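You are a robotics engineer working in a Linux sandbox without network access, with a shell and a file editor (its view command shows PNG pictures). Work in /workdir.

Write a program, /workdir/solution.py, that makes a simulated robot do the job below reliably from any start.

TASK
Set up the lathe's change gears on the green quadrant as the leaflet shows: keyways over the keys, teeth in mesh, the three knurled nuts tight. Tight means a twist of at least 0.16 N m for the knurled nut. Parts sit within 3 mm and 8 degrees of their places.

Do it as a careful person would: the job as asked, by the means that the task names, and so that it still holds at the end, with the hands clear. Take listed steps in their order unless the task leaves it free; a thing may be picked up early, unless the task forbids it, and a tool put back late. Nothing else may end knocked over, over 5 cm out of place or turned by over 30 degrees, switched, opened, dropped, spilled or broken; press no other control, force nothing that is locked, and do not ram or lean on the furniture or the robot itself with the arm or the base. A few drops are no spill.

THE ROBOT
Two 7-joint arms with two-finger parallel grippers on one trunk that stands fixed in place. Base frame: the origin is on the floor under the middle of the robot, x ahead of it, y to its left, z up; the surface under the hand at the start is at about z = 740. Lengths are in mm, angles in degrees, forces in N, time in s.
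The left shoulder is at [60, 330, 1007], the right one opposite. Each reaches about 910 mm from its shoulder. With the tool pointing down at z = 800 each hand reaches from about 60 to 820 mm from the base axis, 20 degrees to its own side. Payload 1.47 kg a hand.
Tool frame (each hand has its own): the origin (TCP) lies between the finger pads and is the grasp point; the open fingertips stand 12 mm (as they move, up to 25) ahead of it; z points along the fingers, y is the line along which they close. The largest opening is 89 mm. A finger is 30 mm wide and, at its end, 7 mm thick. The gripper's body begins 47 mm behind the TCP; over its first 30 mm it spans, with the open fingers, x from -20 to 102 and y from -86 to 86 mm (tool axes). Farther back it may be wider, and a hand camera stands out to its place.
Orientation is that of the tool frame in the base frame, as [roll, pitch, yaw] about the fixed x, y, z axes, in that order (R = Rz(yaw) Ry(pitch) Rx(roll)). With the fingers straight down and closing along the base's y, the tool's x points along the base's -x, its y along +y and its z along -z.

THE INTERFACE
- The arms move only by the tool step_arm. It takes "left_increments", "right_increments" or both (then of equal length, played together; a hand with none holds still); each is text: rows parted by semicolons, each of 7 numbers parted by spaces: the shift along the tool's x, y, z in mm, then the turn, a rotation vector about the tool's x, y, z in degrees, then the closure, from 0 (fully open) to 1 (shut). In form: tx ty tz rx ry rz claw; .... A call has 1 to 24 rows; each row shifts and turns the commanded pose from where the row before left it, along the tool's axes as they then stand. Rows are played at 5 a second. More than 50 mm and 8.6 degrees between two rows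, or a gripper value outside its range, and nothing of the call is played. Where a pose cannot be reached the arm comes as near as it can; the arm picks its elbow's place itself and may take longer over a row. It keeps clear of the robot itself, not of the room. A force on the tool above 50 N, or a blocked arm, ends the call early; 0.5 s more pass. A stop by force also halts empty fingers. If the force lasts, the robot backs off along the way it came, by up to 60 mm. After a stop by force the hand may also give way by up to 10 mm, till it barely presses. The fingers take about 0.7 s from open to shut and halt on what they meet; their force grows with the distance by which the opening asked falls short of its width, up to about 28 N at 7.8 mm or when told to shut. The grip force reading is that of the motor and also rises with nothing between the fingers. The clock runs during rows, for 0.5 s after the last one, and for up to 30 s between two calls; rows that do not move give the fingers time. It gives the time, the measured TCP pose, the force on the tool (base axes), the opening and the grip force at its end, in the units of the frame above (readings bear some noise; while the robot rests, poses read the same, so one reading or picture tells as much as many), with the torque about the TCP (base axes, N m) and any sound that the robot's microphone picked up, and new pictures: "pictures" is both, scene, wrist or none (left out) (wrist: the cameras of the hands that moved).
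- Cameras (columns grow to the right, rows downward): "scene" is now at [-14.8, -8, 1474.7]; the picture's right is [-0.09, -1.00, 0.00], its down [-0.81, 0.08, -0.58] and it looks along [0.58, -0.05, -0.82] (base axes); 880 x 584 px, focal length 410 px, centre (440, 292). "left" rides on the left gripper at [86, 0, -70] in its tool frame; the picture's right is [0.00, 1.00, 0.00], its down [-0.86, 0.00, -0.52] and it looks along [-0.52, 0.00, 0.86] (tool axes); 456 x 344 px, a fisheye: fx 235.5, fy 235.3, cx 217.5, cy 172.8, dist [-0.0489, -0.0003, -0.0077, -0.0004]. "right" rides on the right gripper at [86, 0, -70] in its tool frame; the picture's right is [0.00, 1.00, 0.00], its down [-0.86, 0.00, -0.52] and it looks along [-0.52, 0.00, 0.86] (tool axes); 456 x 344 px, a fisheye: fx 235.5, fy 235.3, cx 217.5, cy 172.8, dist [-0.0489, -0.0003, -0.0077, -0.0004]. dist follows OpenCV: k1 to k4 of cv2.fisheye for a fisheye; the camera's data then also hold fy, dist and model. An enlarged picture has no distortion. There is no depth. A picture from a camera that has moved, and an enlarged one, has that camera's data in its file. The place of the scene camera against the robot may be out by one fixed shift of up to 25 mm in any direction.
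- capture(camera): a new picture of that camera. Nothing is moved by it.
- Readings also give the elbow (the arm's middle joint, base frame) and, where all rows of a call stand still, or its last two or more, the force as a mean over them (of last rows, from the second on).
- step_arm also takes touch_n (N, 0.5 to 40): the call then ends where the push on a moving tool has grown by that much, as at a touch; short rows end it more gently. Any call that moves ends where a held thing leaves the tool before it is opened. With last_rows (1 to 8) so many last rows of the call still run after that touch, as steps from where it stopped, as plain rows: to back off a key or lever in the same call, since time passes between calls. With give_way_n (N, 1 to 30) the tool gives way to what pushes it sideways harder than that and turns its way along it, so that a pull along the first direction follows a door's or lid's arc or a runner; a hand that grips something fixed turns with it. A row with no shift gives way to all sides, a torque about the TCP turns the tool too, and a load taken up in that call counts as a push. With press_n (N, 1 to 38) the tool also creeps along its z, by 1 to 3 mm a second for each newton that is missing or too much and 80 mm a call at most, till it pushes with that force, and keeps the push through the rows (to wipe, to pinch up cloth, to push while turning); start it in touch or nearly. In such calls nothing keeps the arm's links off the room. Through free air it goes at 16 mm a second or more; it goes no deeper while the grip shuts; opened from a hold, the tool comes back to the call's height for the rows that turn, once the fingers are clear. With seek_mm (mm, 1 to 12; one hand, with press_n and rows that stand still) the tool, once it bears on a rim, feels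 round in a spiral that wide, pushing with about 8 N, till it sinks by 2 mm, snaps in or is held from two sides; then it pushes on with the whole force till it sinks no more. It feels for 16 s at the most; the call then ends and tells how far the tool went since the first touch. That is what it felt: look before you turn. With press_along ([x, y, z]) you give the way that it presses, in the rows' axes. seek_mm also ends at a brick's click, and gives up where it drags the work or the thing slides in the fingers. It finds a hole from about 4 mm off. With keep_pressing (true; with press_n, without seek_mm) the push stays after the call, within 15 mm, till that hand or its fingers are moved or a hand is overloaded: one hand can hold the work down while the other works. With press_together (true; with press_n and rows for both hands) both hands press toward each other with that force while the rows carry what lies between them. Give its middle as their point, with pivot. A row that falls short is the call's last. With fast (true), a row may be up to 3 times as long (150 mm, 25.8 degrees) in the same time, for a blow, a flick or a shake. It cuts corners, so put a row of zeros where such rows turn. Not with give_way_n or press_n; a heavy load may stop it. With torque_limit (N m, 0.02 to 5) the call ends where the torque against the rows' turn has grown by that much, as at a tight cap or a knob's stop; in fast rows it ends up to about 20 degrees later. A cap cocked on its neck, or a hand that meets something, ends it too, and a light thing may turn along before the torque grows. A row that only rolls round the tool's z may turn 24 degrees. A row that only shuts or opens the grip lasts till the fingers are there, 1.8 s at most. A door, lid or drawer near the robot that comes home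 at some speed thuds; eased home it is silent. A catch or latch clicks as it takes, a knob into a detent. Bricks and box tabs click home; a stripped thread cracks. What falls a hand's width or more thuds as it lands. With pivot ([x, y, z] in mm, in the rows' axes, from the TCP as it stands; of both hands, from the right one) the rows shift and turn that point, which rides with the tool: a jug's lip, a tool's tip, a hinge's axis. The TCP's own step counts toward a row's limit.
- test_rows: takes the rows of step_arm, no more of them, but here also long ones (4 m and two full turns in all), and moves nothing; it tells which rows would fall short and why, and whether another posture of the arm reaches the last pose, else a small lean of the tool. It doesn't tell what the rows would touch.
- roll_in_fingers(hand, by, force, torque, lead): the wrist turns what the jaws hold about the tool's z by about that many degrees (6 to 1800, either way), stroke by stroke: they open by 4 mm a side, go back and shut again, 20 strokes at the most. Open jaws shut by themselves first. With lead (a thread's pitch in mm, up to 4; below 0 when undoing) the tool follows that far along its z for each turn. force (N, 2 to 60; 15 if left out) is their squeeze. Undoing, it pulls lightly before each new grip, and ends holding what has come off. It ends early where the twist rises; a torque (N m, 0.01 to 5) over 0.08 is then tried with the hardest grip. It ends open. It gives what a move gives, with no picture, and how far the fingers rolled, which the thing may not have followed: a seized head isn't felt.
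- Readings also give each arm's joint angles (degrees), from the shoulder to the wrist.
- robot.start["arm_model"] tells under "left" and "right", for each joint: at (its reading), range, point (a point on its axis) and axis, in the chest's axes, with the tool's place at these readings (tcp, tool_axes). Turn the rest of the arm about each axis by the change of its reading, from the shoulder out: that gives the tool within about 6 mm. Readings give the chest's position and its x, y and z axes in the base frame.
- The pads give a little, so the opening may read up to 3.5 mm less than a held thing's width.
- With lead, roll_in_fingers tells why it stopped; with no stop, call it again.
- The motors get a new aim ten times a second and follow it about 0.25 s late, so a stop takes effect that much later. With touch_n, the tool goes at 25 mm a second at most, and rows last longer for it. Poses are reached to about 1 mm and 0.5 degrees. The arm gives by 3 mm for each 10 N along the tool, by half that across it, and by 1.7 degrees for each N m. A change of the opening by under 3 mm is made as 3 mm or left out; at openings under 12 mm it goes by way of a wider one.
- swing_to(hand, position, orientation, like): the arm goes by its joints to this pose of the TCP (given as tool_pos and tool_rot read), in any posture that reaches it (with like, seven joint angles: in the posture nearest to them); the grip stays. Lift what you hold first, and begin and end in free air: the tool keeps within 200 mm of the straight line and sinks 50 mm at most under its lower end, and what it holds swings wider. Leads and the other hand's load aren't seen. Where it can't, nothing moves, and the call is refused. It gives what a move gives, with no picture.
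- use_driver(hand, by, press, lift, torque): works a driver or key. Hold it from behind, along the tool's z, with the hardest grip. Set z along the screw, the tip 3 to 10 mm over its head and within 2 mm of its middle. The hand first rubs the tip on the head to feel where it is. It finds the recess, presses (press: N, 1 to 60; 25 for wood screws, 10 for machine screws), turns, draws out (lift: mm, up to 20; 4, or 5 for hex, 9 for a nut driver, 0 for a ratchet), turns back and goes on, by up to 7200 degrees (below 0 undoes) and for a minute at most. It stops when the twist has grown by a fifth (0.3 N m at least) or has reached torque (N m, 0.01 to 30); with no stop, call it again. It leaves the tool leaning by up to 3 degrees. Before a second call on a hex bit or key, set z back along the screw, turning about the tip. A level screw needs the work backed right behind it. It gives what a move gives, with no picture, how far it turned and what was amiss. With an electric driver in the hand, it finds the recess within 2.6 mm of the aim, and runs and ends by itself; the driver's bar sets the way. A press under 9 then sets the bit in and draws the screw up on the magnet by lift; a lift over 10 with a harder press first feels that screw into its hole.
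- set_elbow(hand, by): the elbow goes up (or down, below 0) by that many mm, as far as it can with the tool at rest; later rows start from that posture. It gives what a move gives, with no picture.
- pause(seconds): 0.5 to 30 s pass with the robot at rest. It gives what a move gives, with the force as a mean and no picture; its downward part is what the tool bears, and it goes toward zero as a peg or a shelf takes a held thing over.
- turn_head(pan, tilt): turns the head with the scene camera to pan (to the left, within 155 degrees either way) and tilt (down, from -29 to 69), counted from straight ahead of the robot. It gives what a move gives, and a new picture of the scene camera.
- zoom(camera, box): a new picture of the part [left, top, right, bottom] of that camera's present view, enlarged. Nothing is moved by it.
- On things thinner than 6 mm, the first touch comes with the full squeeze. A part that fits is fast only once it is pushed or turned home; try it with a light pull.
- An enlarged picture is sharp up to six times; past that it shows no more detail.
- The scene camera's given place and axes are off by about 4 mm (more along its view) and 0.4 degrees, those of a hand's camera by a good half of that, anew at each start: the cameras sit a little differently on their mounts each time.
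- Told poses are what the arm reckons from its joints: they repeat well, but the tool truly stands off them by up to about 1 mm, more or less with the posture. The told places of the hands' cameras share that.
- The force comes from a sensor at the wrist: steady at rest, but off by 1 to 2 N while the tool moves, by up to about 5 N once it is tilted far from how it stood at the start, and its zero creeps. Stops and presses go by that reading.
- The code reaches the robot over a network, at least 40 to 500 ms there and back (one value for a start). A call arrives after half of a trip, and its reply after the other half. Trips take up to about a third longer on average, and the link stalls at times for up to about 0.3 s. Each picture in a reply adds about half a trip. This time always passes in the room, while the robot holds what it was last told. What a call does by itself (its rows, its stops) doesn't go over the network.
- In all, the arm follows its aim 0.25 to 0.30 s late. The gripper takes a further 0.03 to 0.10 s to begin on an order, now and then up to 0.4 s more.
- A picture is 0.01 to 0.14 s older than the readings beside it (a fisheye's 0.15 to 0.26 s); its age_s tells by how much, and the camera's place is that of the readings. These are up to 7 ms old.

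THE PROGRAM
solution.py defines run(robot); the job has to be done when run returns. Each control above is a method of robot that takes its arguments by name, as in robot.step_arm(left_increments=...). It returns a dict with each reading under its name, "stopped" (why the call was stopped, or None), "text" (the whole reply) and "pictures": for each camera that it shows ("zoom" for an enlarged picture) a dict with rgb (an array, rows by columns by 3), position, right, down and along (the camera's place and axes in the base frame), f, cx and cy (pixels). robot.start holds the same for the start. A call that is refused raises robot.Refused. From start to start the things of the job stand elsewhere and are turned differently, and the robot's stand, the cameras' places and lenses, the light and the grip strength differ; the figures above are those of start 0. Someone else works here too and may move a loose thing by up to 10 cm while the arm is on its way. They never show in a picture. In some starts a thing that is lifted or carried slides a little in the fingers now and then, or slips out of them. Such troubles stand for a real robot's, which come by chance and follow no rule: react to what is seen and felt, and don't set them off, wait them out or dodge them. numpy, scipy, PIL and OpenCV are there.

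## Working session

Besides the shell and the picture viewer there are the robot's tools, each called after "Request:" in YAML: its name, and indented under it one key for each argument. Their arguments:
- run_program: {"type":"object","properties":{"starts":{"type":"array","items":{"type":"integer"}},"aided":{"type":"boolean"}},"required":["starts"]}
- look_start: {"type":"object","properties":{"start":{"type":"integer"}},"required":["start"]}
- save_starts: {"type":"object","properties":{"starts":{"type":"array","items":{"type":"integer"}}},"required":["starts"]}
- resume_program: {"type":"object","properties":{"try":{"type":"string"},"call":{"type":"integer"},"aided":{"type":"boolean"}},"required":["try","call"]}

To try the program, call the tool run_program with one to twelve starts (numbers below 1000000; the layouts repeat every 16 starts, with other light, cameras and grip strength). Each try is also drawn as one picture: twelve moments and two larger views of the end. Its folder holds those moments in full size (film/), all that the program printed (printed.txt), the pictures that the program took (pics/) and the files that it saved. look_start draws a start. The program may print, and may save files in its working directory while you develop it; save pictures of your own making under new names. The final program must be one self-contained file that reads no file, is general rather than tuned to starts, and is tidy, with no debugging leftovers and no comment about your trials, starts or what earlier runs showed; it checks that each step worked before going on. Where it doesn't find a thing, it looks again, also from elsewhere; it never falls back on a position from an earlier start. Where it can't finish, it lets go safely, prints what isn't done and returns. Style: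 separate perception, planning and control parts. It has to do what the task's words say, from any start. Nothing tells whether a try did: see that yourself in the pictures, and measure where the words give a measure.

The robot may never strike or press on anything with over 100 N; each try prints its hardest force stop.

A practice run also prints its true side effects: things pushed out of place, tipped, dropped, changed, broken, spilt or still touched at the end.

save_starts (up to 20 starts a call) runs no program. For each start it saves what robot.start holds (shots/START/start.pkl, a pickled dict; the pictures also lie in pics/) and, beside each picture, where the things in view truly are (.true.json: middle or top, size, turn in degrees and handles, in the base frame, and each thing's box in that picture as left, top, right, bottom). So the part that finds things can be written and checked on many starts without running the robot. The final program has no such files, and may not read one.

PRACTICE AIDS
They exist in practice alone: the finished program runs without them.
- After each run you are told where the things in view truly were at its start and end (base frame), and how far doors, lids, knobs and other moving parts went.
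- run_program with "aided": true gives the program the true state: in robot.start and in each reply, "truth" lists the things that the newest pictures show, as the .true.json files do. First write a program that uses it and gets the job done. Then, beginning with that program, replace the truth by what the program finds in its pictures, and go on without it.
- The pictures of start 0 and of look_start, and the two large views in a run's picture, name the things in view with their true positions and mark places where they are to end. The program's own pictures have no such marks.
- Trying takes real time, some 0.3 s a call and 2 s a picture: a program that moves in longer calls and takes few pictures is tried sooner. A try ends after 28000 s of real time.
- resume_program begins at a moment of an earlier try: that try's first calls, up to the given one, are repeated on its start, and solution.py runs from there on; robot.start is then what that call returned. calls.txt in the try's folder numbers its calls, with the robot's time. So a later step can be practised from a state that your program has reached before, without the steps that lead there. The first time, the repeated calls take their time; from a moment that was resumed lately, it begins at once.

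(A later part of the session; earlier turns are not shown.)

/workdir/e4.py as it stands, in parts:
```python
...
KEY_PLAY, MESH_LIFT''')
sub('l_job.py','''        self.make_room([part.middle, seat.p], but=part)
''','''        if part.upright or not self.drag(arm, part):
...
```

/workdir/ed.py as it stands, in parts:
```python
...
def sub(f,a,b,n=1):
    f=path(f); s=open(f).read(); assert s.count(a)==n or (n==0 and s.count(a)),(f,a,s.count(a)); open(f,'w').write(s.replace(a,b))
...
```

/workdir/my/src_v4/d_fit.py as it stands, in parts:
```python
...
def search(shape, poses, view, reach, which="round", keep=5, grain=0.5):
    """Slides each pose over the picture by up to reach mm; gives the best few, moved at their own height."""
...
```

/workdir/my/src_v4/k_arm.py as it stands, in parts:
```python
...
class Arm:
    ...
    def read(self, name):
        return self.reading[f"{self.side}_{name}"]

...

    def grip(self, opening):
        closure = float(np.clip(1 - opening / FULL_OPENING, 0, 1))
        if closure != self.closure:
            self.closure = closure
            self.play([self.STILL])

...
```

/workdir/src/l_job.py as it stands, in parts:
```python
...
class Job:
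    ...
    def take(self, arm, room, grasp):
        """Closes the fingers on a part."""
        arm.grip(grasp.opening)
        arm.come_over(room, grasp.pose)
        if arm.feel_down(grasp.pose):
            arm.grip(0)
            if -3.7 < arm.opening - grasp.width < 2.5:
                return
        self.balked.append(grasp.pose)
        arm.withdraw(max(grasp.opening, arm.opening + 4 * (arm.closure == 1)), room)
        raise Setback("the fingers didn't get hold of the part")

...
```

Request:
resume_program:
  try: "034_start77"
  call: 288
  aided: true

```text
start 77: the program ran to its end; ended at 1238 s after 285 calls; force stops 0; side effects: none; picture: runs/038_start77/film.png
truly, at the start (base frame, mm): keyed bush middle [523.0, 220.0, 752.0], turned -110.0 degrees; keyed bush middle [528.0, 128.0, 752.0], turned -11.0 degrees; keyed bush middle [542.0, 30.0, 749.0], turned -100.0 degrees; small steel gear middle [710.0, -145.0, 766.0], turned -90.0 degrees; large iron gear middle [705.0, 185.0, 766.0], turned -90.0 degrees; white nylon gear middle [710.0, 95.0, 766.0], turned -90.0 degrees; blue nylon gear middle [705.0, -225.0, 766.0], turned -90.0 degrees; spacer collar middle [727.0, 15.0, 766.0], turned -90.0 degrees; spacer collar middle [727.0, -55.0, 766.0], turned -90.0 degrees; knurled nut middle [529.0, -181.0, 747.0], turned 123.0 degrees; knurled nut middle [779.0, -104.0, 752.0], turned 100.0 degrees; knurled nut middle [579.0, -301.0, 747.0], turned 174.0 degrees; gear quadrant middle [640.0, -20.0, 777.0], turned -90.0 degrees; orange t-shirt middle [634.0, -422.0, 777.0], its own corners (two of the hem, then the upper outer ends) [[562.0, -421.0, 741.0], [633.0, -408.0, 742.0], [686.0, -511.0, 741.0], [585.0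, -348.0, 742.0]], the middle of its top edge [723.0, -433.0, 745.0], 18% lying open; change gears kit board middle [665.0, -20.0, 752.0], turned -90.0 degrees
truly, at the end (base frame, mm): keyed bush middle [640.0, -65.0, 780.0], turned -83.0 degrees; keyed bush middle [640.0, -20.0, 780.0], turned -91.0 degrees; keyed bush middle [640.0, 23.0, 780.0], turned -92.0 degrees; small steel gear middle [710.0, -145.0, 766.0], turned -90.0 degrees; large iron gear middle [705.0, 185.0, 766.0], turned -90.0 degrees; white nylon gear middle [710.0, 95.0, 766.0], turned -90.0 degrees; blue nylon gear middle [705.0, -225.0, 766.0], turned -90.0 degrees; spacer collar middle [727.0, 15.0, 766.0], turned -90.0 degrees; spacer collar middle [727.0, -55.0, 766.0], turned -90.0 degrees; knurled nut middle [529.0, -181.0, 747.0], turned 123.0 degrees; knurled nut middle [779.0, -104.0, 752.0], turned 100.0 degrees; knurled nut middle [579.0, -301.0, 747.0], turned 174.0 degrees; gear quadrant middle [640.0, -20.0, 777.0], turned -90.0 degrees; change gears kit board middle [665.0, -20.0, 752.0], turned -90.0 degrees; gear train leaflet middle [927.0, -14.0, 873.0], turned -86.0 degrees; orange t-shirt middle [634.0, -422.0, 777.0], its own corners (two of the hem, then the upper outer ends) [[562.0, -421.0, 741.0], [633.0, -408.0, 742.0], [686.0, -511.0, 741.0], [585.0, -348.0, 742.0]], the middle of its top edge [723.0, -433.0, 745.0], 18% lying open
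keyed bush on stud 3: no way was found to take the part upright
keyed bush on stud 3: the fingers didn't get hold of the part
```

```bash
cd /workdir; awk '/SETBACK no way/{print; f=1; next} {a[NR]=$0} f' runs/038_start77/log.txt | grep -v " sw " | cut -c1-200 | grep -v "on_stud\|None" | head -40; grep -B9 "SETBACK no way" runs/038_start77/log.txt | cut -c1-200
```

```text
SETBACK no way was found to take the part upright < persist g do_again do do bring
    #133 927 r 3r [682.3 -36.6 832.7] h359.9 t0.3 F [0.2, -0.1, 0.0] Mz -0.01 w 0.0 el -178 j7 16   
    #137 935 r 1r [ 430.2 -369.9 1059.7] h70.1 t0.1 F [0.4, -0.1, 0.1] Mz 0.0 w 88.8 el -189 j7 -100   
  survey 3.9s board [664.5 -19.8 754. ] h180.1 t0.0 knurled n [ 529 -181  747] t1 s0.67 | knurled n [ 579 -302  747] t2 s0.62 | collar [727 -55 766] t3 s0.58 | collar [727  15 766] t3 s0.58 | 16-tooth
  inspect 4.2s keyed bush [658.2 -38.6 777.6] f022_insp [663.  -27.4 778.5] h142.9 t98.1 q0.46 TRUE d[-0.7  0.7 -0.2] h275 t98
  plan_shift 1.2s ('[666.6 -41.8 794.6] h336.8 t0.0', array([-9. ,  0. , 17.8]), 24, 3.5, 2, '[478.4 -33.9 767.4] h6.8 t0.0', 'tilt 98')
    #184 1034 r 1r [719.9 -65.2 857.3] h220.0 t0.1 F [0.2, -0.5, -0.1] Mz -0.01 w 30.7 el -204 j7 155   
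    #187 1042 r 10r{'touch_n': 5.0} [666.8 -41.4 794.8] h336.9 t0.3 F [0.0, 0.2, 0.2] Mz -0.01 w 30.7 el -168 j7 37   
    #188 1044 r 1r [666.9 -41.3 795.1] h336.8 t0.2 F [0.4, 0.4, 0.6] Mz -0.01 w 23.7 el -168 j7 37   
    #189 1046 r 5r [665.9 -42.  809. ] h336.9 t0.3 F [0.5, 0.0, -0.2] Mz 0.0 w 23.7 el -170 j7 37   
    #190 1047 r 4r [666.5 -42.1 836.5] h336.9 t0.3 F [0.5, 0.1, -0.4] Mz -0.01 w 23.7 el -174 j7 38   
    #193 1055 r 14r{'touch_n': 3} [477.9 -34.2 767.4] h6.9 t0.1 F [0.5, -0.2, -0.1] Mz -0.01 w 23.7 el -151 j7 5   
    #194 1056 r 1r [478.  -34.1 767.6] h6.9 t0.1 F [0.1, -0.1, 0.2] Mz -0.01 w 44.4 el -151 j7 5   
    #195 1059 r 6r [478.7 -33.7 810.5] h6.9 t0.1 F [0.3, -0.1, 0.1] Mz -0.01 w 44.4 el -171 j7 9   
STEP 2 keyed bush on stud 3 call 195
  inspect 3.5s keyed bush [469.  -35.3 749.6] f023_insp [468.2 -24.4 750.5] h173.8 t97.7 q0.54 TRUE d[-0.3 -0.2 -0.1] h306 t98
  plan_shift 0.5s ('[472.  -54.4 768. ] h97.2 t123.0', array([-6. ,  0. , 25.8]), 16.0, 4.5, 4, '[485.3 -33.  775.8] h7.2 t24.0', 'tilt 17')
    #202 1076 r 1r [ 476.5 -101.9  829.8] h159.9 t0.2 F [0.2, -0.3, 0.0] Mz -0.01 w 25.2 el -182 j7 -154   
    #207 1085 r 12r{'touch_n': 5.0} [472.8 -54.6 768.5] h97.3 t123.0 F [0.4, 0.0, 0.4] Mz 0.02 w 25.2 el -189 j7 -151   
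    #208 1087 r 1r [472.9 -54.6 768.6] h97.2 t123.0 F [0.4, 0.2, 0.6] Mz 0.02 w 18.5 el -189 j7 -151   
    #209 1088 r 1r [472.8 -54.6 768.5] h97.2 t123.0 F [0.3, 0.1, 0.6] Mz 0.02 w 25.2 el -189 j7 -151   
    #210 1090 r 6r [472.8 -54.7 812. ] h97.2 t123.0 F [0.3, -0.1, 0.3] Mz 0.01 w 25.2 el -203 j7 -146   
SETBACK the fingers didn't get hold of the part < do_again do do bring pick_up take
    #211 1092 r 3r [472.7 -54.8 813.9] h97.2 t123.0 F [0.4, 0.0, 0.3] Mz 0.02 w 25.2 el -204 j7 -146   
    #215 1100 r 1r [ 429.8 -370.1 1060.3] h70.1 t0.1 F [0.4, 0.1, 0.1] Mz 0.0 w 88.8 el -193 j7 -99   
  survey 3.6s board [664.5 -19.8 754. ] h180.1 t0.0 knurled n [ 529 -181  747] t1 s0.66 | knurled n [ 579 -302  747] t2 s0.62 | collar [727 -55 766] t3 s0.58 | collar [727  15 766] t3 s0.58 | 16-tooth
STEP 2 keyed bush on stud 3 call 235
  inspect 3.4s keyed bush [466.4 -37.  749.6] f028_insp [463.7 -25.3 751.3] h153.0 t97.9 q0.55 TRUE d[-0.2  0.3  0.7] h295 t99
  plan_shift 0.5s ('[470.4 -49.9 769.6] h285.3 t15.0', array([-8. ,  0. , 22.8]), 16.0, 4.5, 4, '[484.7 -39.  773.7] h165.3 t120.0', 'tilt 23')
    #242 1153 r 1r [515.2   9.  829.3] h160.2 t0.2 F [0.2, 0.3, 0.1] Mz 0.0 w 24.8 el -145 j7 -143   
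    #245 1164 r 11r{'touch_n': 5.0} [470.5 -50.3 770. ] h285.1 t15.1 F [0.4, -0.1, 0.2] Mz 0.0 w 24.8 el -161 j7 63   
    #246 1165 r 1r [470.5 -50.2 770.2] h285.1 t15.1 F [0.3, -0.3, 0.3] Mz -0.01 w 15.5 el -162 j7 63   
    #247 1167 r 5r [470.1 -50.4 784.5] h285.1 t15.1 F [0.4, 0.0, -0.1] Mz 0.01 w 15.5 el -169 j7 65   
    #248 1169 r 5r [470.4 -50.1 816.7] h285.0 t14.8 F [0.6, -0.1, -0.3] Mz 0.01 w 15.5 el -185 j7 70   
    #253 1182 r 14r{'touch_n': 3} [484.8 -38.5 773.9] h165.3 t120.0 F [0.3, 0.3, 0.4] Mz 0.03 w 15.5 el -208 j7 -154   
    #254 1184 r 1r [484.8 -38.6 773.8] h165.3 t120.0 F [0.6, 0.0, 0.1] Mz 0.03 w 35.5 el -209 j7 -154   
    #255 1186 r 6r [483.8 -39.  810.9] h165.3 t120.0 F [0.3, -0.1, -0.2] Mz 0.01 w 35.5 el -210 j7 -153   
    #256 1188 r 3r [483.9 -38.9 813.2] h165.3 t120.0 F [0.4, 0.3, -0.2] Mz 0.06 w 35.9 el -210 j7 -153   
  inspect 0.7s keyed bush [469.6 -34.5 755.6] f029_insp [475.5 -35.5 739.8] h122.3 t0.3 q0.68 TRUE d[-0.5  0.4 -0.2] h122 t0
  plan_mount 0.1s ('[475.5 -35.6 772.6] h102.3 t0.0', array([ 0. ,  0. , 20.8]), 4.5, 4)
    #122 903 l sw [565.3 101.1 945.4] h226.4 t6.9 e0.8 dq4 w 88.8 
    #123 906 l sw [ 466.2  296.8 1027.9] h272.7 t1.8 e1.1 dq3 w 88.8 
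    #124 907 l sw [ 429.7  370.5 1059.9] h289.8 t0.3 e0.6 dq3 w 88.8 
    #126 910 r 1r [ 430.3 -370.2 1060.1] h69.8 t0.3 F [0.6, -0.3, 0.2] Mz 0.0 w 0.0 el -193 j7 -98   
    #127 913 r sw [ 551.5 -191.9  925.6] h32.7 t0.0 e0.4 dq3 w 0.0 
    #128 915 r sw [657.8 -36.1 832.9] h359.8 t0.2 e0.3 dq2 w 0.0 
    #130 920 r 15r{'touch_n': 2} [658.7 -36.5 812.6] h359.9 t0.3 F [0.4, -0.2, 1.0] Mz -0.01 w 0.0 el -171 j7 15   stopped in row 13 (right hand): the force on the tool changed by as much as was asked
    #131 923 r 10r{'touch_n': 10.0} [682.2 -36.1 812.6] h359.9 t0.3 F [0.4, -0.1, 0.1] Mz -0.01 w 0.0 el -176 j7 16   
    #132 925 r 3r [681.9 -36.5 823.1] h359.9 t0.3 F [0.5, -0.3, 0.2] Mz -0.01 w 0.0 el -177 j7 16   
SETBACK no way was found to take the part upright < persist g do_again do do bring
```

```bash
cd /workdir; python3 - <<'EOF'
from ed import *
sub('k_arm.py','''    def grip(self, opening):''','''    def grip(self, opening):''')
sub('l_job.py','if -3.7 < arm.opening - grasp.width < 2.5:','if -3.7 < arm.opening - grasp.width < 3.2:')
EOF
echo '{}' > cfg.json; ./build.sh final; cat build.sh; python3 -m pyflakes solution.py 2>&1 | head; python3 - <<'EOF'
import ast,re,collections
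src=open('solution.py').read(); t=ast.parse(src)
names=collections.Counter(re.findall(r'[A-Za-z_]\w*',src))
defs=[n.name for n in ast.walk(t) if isinstance(n,(ast.FunctionDef,ast.ClassDef))]
defs+=[x.id for n in ast.walk(t) if isinstance(n,ast.Assign) for tg in n.targets for x in ast.walk(tg) if isinstance(x,ast.Name)]
defs+=[a.asname or a.name for n in ast.walk(t) if isinstance(n,(ast.Import,ast.ImportFrom)) for a in n.names]
print('used once:',sorted({d for d in defs if names[d]<2}))
print('long lines:',[(i+1,len(l)) for i,l in enumerate(src.split('\n')) if len(l)>125])
print([l for l in src.split('\n') if re.search(r'\bopen\(|truth|pickle|trial|debug|TODO|start \d|earlier',l)])
EOF
cat src/c_geometry.py src/d_fit.py
```

```text
2102 solution.py
#!/bin/bash
cd /workdir; cat src/*.py > solution.py
[ "$1" = final ] || cat hooks.py >> solution.py
python3 -c "import solution" && (python3 -m pyflakes solution.py 2>/dev/null | head); wc -l solution.py
python3.13: No module named pyflakes
used once: ['__matmul__', '__str__', 'run']
long lines: []
[]

# ======================================================================================================
# Geometry
# ======================================================================================================

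X, Y, Z = np.eye(3)


def unit(v):
    return v / (np.linalg.norm(v, axis=-1, keepdims=True) + 1e-12)


def wrap(angle, period=360.0):
    return (angle + period / 2) % period - period / 2


def turn(axis, angle):
    """The rotation by an angle about a unit axis."""
    a = math.radians(angle)
    k = np.array([[0, -axis[2], axis[1]], [axis[2], 0, -axis[0]], [-axis[1], axis[0], 0]])
    return np.eye(3) + math.sin(a) * k + (1 - math.cos(a)) * k @ k


def turn_vector(rot):
    return Rotation.from_matrix(rot).as_rotvec(degrees=True)


def turn_by(vector):
    return Rotation.from_rotvec(vector, degrees=True).as_matrix()


def turn_onto(a, b):
    """The shortest rotation that takes the unit vector a to b."""
    axis = np.cross(a, b)
    if np.linalg.norm(axis) < 1e-9:
        axis = np.cross(a, X if abs(a[0]) < 0.9 else Y)
    return turn(unit(axis), angle_between(a, b))


def angle_between(a, b):
    return math.degrees(math.acos(np.clip(a @ b, -1, 1)))


def bearing(v):
    return math.degrees(math.atan2(v[1], v[0]))


def level(angle):
    """The level unit vector of that bearing."""
    return turn(Z, angle)[:, 0]


@dataclass
class Pose:
    p: np.ndarray
    R: np.ndarray = field(default_factory=lambda: np.eye(3))

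    def __matmul__(self, other):
        return Pose(self.p + self.R @ other.p, self.R @ other.R)

    def inverse(self):
        return Pose(-self.R.T @ self.p, self.R.T)

    def apply(self, points):
        return np.asarray(points, float) @ self.R.T + self.p

    def local(self, points):
        return (np.asarray(points, float) - self.p) @ self.R

    def shifted(self, by):
        return Pose(self.p + by, self.R)

    def turned(self, rot, about):
        return Pose(about + rot @ (self.p - about), rot @ self.R)

    @property
    def axis(self):
        return self.R[:, 2]

    @property
    def tilt(self):
        return angle_between(self.axis, Z)

    @property
    def heading(self):
        """The bearing of the x axis: of a part's key or keyway, or of a hand's camera."""
        return bearing(turn_onto(self.axis, math.copysign(1, self.axis[2]) * Z) @ self.R[:, 0])


def rim(radius, z=0.0, around=(0, 0)):
    a = np.linspace(0, 2 * math.pi, 20, endpoint=False)
    return np.c_[around[0] + radius * np.cos(a), around[1] + radius * np.sin(a), 0 * a + z]


def rectangle(half, z=0.0, around=(0, 0)):
    return np.array([(around[0] + i * half[0], around[1] + j * half[1], z) for i in (-1, 1) for j in (-1, 1)])

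# ======================================================================================================
# Perception: pictures, shapes, and the fit of a shape to the edges in pictures
# ======================================================================================================

class View:
    """A picture without distortion, and the place of its camera (x right, y down, z along the view)."""

    def __init__(self, rgb, camera, f, centre, screens=()):
        self.rgb, self.camera, self.f, self.centre = rgb, camera, f, np.array(centre, float)
        self.screens = list(screens)  # (pose, half sizes) of boxes that hide what is behind them
        self.fields = {}

    @classmethod
    def of(cls, picture, camera=None, screens=()):
        return cls(picture["rgb"], camera or told_camera(picture), picture["f"],
                   (picture["cx"] - 0.5, picture["cy"] - 0.5), screens)

    @cached_property
    def smooth(self):
        return cv2.GaussianBlur(np.sqrt(self.rgb.astype(np.float32) + 8), (0, 0), 1.0)

    def around(self, point, radius):
        """The part of the picture that shows a ball of that radius."""
        half, size = radius * self.scale(point), np.array(self.rgb.shape[1::-1])
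        left, top = np.clip(self.project(point) - half, 0, size - 8).astype(int)
        crop = self.rgb[top:top + int(2 * half) + 8, left:left + int(2 * half) + 8]
        return View(crop, self.camera, self.f, self.centre - [left, top], self.screens)

    def moved(self, by):
        """The same picture, with its camera's place put through that pose."""
        return View(self.rgb, by @ self.camera, self.f, self.centre, [(by @ box, half) for box, half in self.screens])

    def project(self, points):
        q = self.camera.local(points)
        return self.centre + self.f * q[..., :2] / np.maximum(q[..., 2:], 1.0)

    def on_plane(self, pixels, z):
        """Where the rays through these pixels meet the level plane at height z."""
        q = (np.asarray(pixels, float) - self.centre) / self.f
        rays = np.concatenate([q, np.ones_like(q[..., :1])], -1) @ self.camera.R.T
        return self.camera.p + rays * ((z - self.camera.p[2]) / rays[..., 2:])

    def scale(self, point):
        """Pixels to the millimetre at that point."""
        return self.f / self.camera.local(point)[2]

    def inside(self, pixels, margin=2):
        height, width = self.rgb.shape[:2]
        return np.all((pixels > margin) & (pixels < [width - 1 - margin, height - 1 - margin]), -1)

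    def sample(self, pixels, image=None):
        pixels = np.asarray(pixels, np.float32)
        return cv2.remap(self.rgb if image is None else image, pixels[..., 0], pixels[..., 1],
                         cv2.INTER_LINEAR, borderMode=cv2.BORDER_REPLICATE)

    def edge_field(self, shrink):
        """The shrunken picture's edges as complex numbers: twice their direction, and a size of 0 to 1."""
        if shrink not in self.fields:
            small = cv2.resize(self.smooth, None, fx=1 / shrink, fy=1 / shrink, interpolation=cv2.INTER_AREA)
            small = cv2.GaussianBlur(small, (0, 0), 0.6)
            g = (cv2.Sobel(small, -1, 1, 0) + 1j * cv2.Sobel(small, -1, 0, 1)) / 8
            power = (abs(g) ** 2).sum(2)
            around = cv2.GaussianBlur(power, (0, 0), 2.0)
            self.fields[shrink] = ((g * g).sum(2) / (power + 0.5 * around + EDGE_FLOOR ** 2)).astype(np.complex64)
        return self.fields[shrink]


EDGE_FLOOR = 0.2  # the colour slope (roots of grey values a pixel) that counts as half an edge


def told_camera(picture):
    axes = np.array([picture["right"], picture["down"], picture["along"]], float).T
    return Pose(np.array(picture["position"], float), Rotation.from_matrix(axes).as_matrix())


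def stitch(whole, tiles, enlargement=4.5):
    """One sharp view, made of a picture and of enlarged parts of it."""
    base = cv2.resize(whole.rgb, None, fx=enlargement, fy=enlargement, interpolation=cv2.INTER_CUBIC)
    view = View(base.copy(), whole.camera, whole.f * enlargement, (whole.centre + 0.5) * enlargement - 0.5)
    for tile in tiles:
        scale = view.f / tile.f
        warp = np.c_[scale * np.eye(2), view.centre - scale * tile.centre]
        beneath = cv2.warpAffine(base, warp, tile.rgb.shape[1::-1], flags=cv2.WARP_INVERSE_MAP)
        matched = np.clip(tile.rgb * (beneath.mean((0, 1)) / tile.rgb.mean((0, 1))), 0, 255).astype(np.uint8)
        cv2.warpAffine(matched, warp, base.shape[1::-1], view.rgb, cv2.INTER_LINEAR, cv2.BORDER_TRANSPARENT)
    return view


def slab(start, ray, low, high):
    """The stretch of each ray that lies between two planes."""
    ray = np.where(abs(ray) < 1e-9, 1e-9, ray)
    a, b = (low - start) / ray, (high - start) / ray
    return np.minimum(a, b), np.maximum(a, b)


def tube(start, ray, radius):
    """The stretch of each ray that lies within a radius of the z axis."""
    a = (ray[:, :2] ** 2).sum(1) + 1e-12
    b = (start[:, :2] * ray[:, :2]).sum(1) / a
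    square = b * b - ((start[:, :2] ** 2).sum(1) - radius ** 2) / a
    half = np.sign(square) * np.sqrt(abs(square))
    return -b - half, -b + half


def behind_box(points, eye, centre, half):
    near, far = slab(points - centre, eye - points, -half, half)
    return np.maximum(near.max(1), 0) < np.minimum(far.min(1), 1)


class Shape:
    """A part turned about its z axis, foot at z = 0, key or keyway toward +x.

    solids: (outer radius, bore radius, bottom, top); rings: (radius, height) of its circular edges;
    key: the ends of the straight edges that tell where its key or keyway is; lines: those of its other ones;
    blocks: (centre, half sizes) of what stands out from it; smooth: those of the solids whose outlines show.
    """
    SPACING, SKIN = 0.9, 0.2

    def __init__(self, solids, rings, key=(), lines=(), blocks=(), smooth=None):
        self.solids, self.rings, self.smooth = solids, rings, solids if smooth is None else smooth
        self.key, self.lines = (np.array(ends, float).reshape(-1, 2, 3) for ends in (key, lines))
        self.blocks = [(np.array(c, float), np.array(h, float)) for c, h in blocks]
        self.height = max([s[3] for s in solids], default=0.0)
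        self.radius = max([s[0] for s in solids] + [math.hypot(*end[:2]) for line in lines for end in line])
        self.middle = Z * self.height / 2
        points, tangents, sorts = [], [], []
        for radius, z in rings:
            a = np.linspace(0, 2 * math.pi, int(2 * math.pi * radius / self.SPACING), endpoint=False)
            points += list(np.c_[radius * np.cos(a), radius * np.sin(a), 0 * a + z])
            tangents += list(np.c_[-np.sin(a), np.cos(a), 0 * a])
            sorts += ["round"] * len(a)
        for sort, (a, b) in [("key", ends) for ends in self.key] + [("line", ends) for ends in self.lines]:
            n = max(3, int(np.linalg.norm(b - a) / self.SPACING))
            points += list(a + np.outer((np.arange(n) + 0.5) / n, b - a))
            tangents += [unit(b - a)] * n
            sorts += [sort] * n
        self.points, self.tangents = np.array(points), np.array(tangents)
        self.subsets = {"all": slice(None), "round": np.array(sorts) == "round", "key": np.array(sorts) == "key"}

    @classmethod
    def stacked(cls, layers):
        """One shape made of several on the same axis; layers: each shape and the height of its foot."""
        return cls([(r, bore, low + z, high + z) for shape, z in layers for r, bore, low, high in shape.solids],
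                   [(r, height + z) for shape, z in layers for r, height in shape.rings],
                   [line + z * Z for shape, z in layers for line in shape.key],
                   [line + z * Z for shape, z in layers for line in shape.lines],
                   [(centre + z * Z, half) for shape, z in layers for centre, half in shape.blocks],
                   [(r, bore, low + z, high + z) for shape, z in layers for r, bore, low, high in shape.smooth])

    def depth(self, rot):
        """How far the part, so turned, reaches below its middle."""
        sine = math.hypot(*rot[:2, 2])
        return max(s[0] * sine - (z - self.height / 2) * rot[2, 2] for s in self.solids for z in s[2:])

    def centred(self, middle, rot):
        return Pose(middle - rot @ self.middle, rot)

    def limbs(self, eye):
        """Points on the outlines of the part's cylinders, as seen from the eye."""
        points, distance, toward = [np.zeros((0, 3))], math.hypot(*eye[:2]), math.atan2(eye[1], eye[0])
        for radius, _, bottom, top in self.smooth:
            if distance > 1.5 * radius:
                z = np.arange(bottom + 0.4, top, self.SPACING / max(0.3, distance / np.linalg.norm(eye)))
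                for a in toward + math.acos(radius / distance) * np.array([1, -1]):
                    points.append(np.c_[0 * z + radius * math.cos(a), 0 * z + radius * math.sin(a), z])
        return np.concatenate(points)

    def hides(self, points, eye):
        """Which of these points the part hides from the eye (both in the part's own frame)."""
        rays, hidden = eye - points, np.zeros(len(points), bool)
        for radius, bore, bottom, top in self.solids:
            z0, z1 = slab(points[:, 2], rays[:, 2], bottom + self.SKIN, top - self.SKIN)
            r0, r1 = tube(points, rays, radius - self.SKIN)
            h0, h1 = tube(points, rays, bore + self.SKIN)
            near, far = np.maximum(np.maximum(z0, r0), 0), np.minimum(z1, r1)
            hidden |= (near < far) & ~((h0 <= near) & (far <= h1))
        for centre, half in self.blocks:
            hidden |= behind_box(points, eye, centre, half - self.SKIN)
        return hidden

    def edges(self, pose, view, which="all", others=()):
        """The edges that the view shows: their points, pixels, and normals in the picture."""
        eye = pose.local(view.camera.p)
        keep, limbs = self.subsets[which], self.limbs(eye) if which != "key" else np.zeros((0, 3))
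        points = np.concatenate([self.points[keep], limbs])
        tangents = np.concatenate([self.tangents[keep], np.tile(Z, (len(limbs), 1))])
        seen = ~self.hides(points, eye) & (abs((tangents * unit(eye - points)).sum(1)) < 0.97)
        points, tangents = pose.apply(points[seen]), tangents[seen] @ pose.R.T
        pixels = view.project(points)
        seen = view.inside(pixels)
        for box, half in view.screens:
            seen &= ~behind_box(box.local(points), box.local(view.camera.p), 0, half)
        for shape, at in others:
            seen &= ~shape.hides(at.local(points), at.local(view.camera.p))
        along = unit(view.project(points + 0.1 * tangents) - pixels)
        return points[seen], pixels[seen], np.c_[-along[:, 1], along[:, 0]][seen]


def feel_edges(view, pixels, normals, spread):
    """For each edge point: how far along its normal the picture's edge lies, how sure that is, how well it fits."""
    reach = int(min(3 * spread, 24)) + 2
    steps = np.arange(-reach - 1, reach + 2, dtype=np.float32)
    line = pixels[:, None] + steps[:, None] * normals[:, None]
    side = 1.5 * np.c_[normals[:, 1], -normals[:, 0]][:, None]
    left, middle, right = (view.sample(line + k * side, view.smooth) for k in (-1, 0, 1))
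    colours = (left + middle + right) / 3
    across = (((colours[:, 2:] - colours[:, :-2]) / 2) ** 2).sum(2)
    along = (((right - left)[:, 1:-1] / 3) ** 2).sum(2)
    slope = np.sqrt(across)
    a, b, c = slope[:, :-2], slope[:, 1:-1], slope[:, 2:]
    peak = (b > a) & (b >= c)
    offsets = steps[2:-2] + np.where(peak, 0.5 * (a - c) / np.minimum(a - 2 * b + c, -1e-6), 0)
    strength = peak * (across / (across + 6 * along + EDGE_FLOOR ** 2))[:, 1:-1]
    weights = strength * np.exp(-0.5 * (offsets / spread) ** 2)
    total = weights.sum(1)
    return (weights * offsets).sum(1) / (total + 1e-9), total / (total + 0.25), weights.max(1)


@dataclass
class Fit:
    pose: Pose
    quality: float   # the share of the shape's edges that the pictures show
    evidence: float  # edges shown less edges missed: for choosing between poses


def assess(shape, pose, views, which="all", others=(), tolerance=0.25):
    marks = [np.zeros(0)]
    for view in views:
        _, pixels, normals = shape.edges(pose, view, which, others)
        if len(pixels):
            marks.append(feel_edges(view, pixels, normals, max(tolerance * view.scale(pose.p), 0.8))[2])
    marks = np.concatenate(marks)
    return Fit(pose, marks.mean() if len(marks) else 0.0, (marks - 0.3).sum() / len(views))


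def refine(shape, pose, views, play=(9, 9, 9, 30, 30, 30), which="all", others=(), start=0.8, prior=None):
    """Draws the shape onto the pictures' edges. play: how far off the prior pose may be, in mm and degrees."""
    prior, stiffness = prior or pose, 1 / np.array(play, float) ** 2
    for spread in np.geomspace(start, 0.16, 9):
        middle = pose.apply(shape.middle)
        off = np.r_[middle - prior.apply(shape.middle), turn_vector(pose.R @ prior.R.T)]
        lhs, rhs = np.diag(stiffness), -stiffness * off
        for view in views:
            points, pixels, normals = shape.edges(pose, view, which, others)
            if len(points) < 4:
                continue
            scale = view.scale(middle)
            offsets, sure, _ = feel_edges(view, pixels, normals, max(spread * scale, 0.8))
            q = view.camera.local(points)
            slopes = np.c_[normals, -(normals * q[:, :2]).sum(1) / q[:, 2]] * (view.f / q[:, 2:]) @ view.camera.R.T
            rows = np.c_[slopes, np.radians(np.cross(points - middle, slopes))]
            weights = sure / (0.5 * scale) ** 2
            lhs, rhs = lhs + rows.T @ (rows * weights[:, None]), rhs + rows.T @ (weights * offsets)
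        step = np.linalg.solve(lhs, rhs)
        pose = pose.turned(turn_by(step[3:]), middle).shifted(step[:3])
    return assess(shape, pose, views, which, others)


def search(shape, poses, view, reach, which="round", keep=5, grain=0.5):
    """Slides each pose over the picture by up to reach mm; gives the best few, moved at their own height."""
    shrink = round(max(1.0, view.scale(poses[0].p) * grain), 1)
    field_ = view.edge_field(shrink)
    span = int(reach * view.scale(poses[0].p) / shrink) + 1
    windows = np.lib.stride_tricks.sliding_window_view(np.pad(field_, span + 1), (2 * span + 1, 2 * span + 1))
    found = []
    for pose in poses:
        _, pixels, normals = shape.edges(pose, view, which)
        if len(pixels) < 10:
            continue
        u, v = np.rint((pixels + 0.5) / shrink - 0.5).astype(int).T + 1
        wanted = ((normals[:, 0] - 1j * normals[:, 1]) ** 2).astype(np.complex64)
        scores = np.tensordot(wanted, windows[v, u], 1).real / len(u) ** 0.75
        row, column = np.unravel_index(scores.argmax(), scores.shape)
        middle = pose.apply(shape.middle)
        moved = view.on_plane(view.project(middle) + shrink * np.array([column - span, row - span]), middle[2])
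        found.append((scores.max(), pose.shifted(moved - middle)))
    return [pose for _, pose in sorted(found, key=lambda f: -f[0])[:keep]]
```

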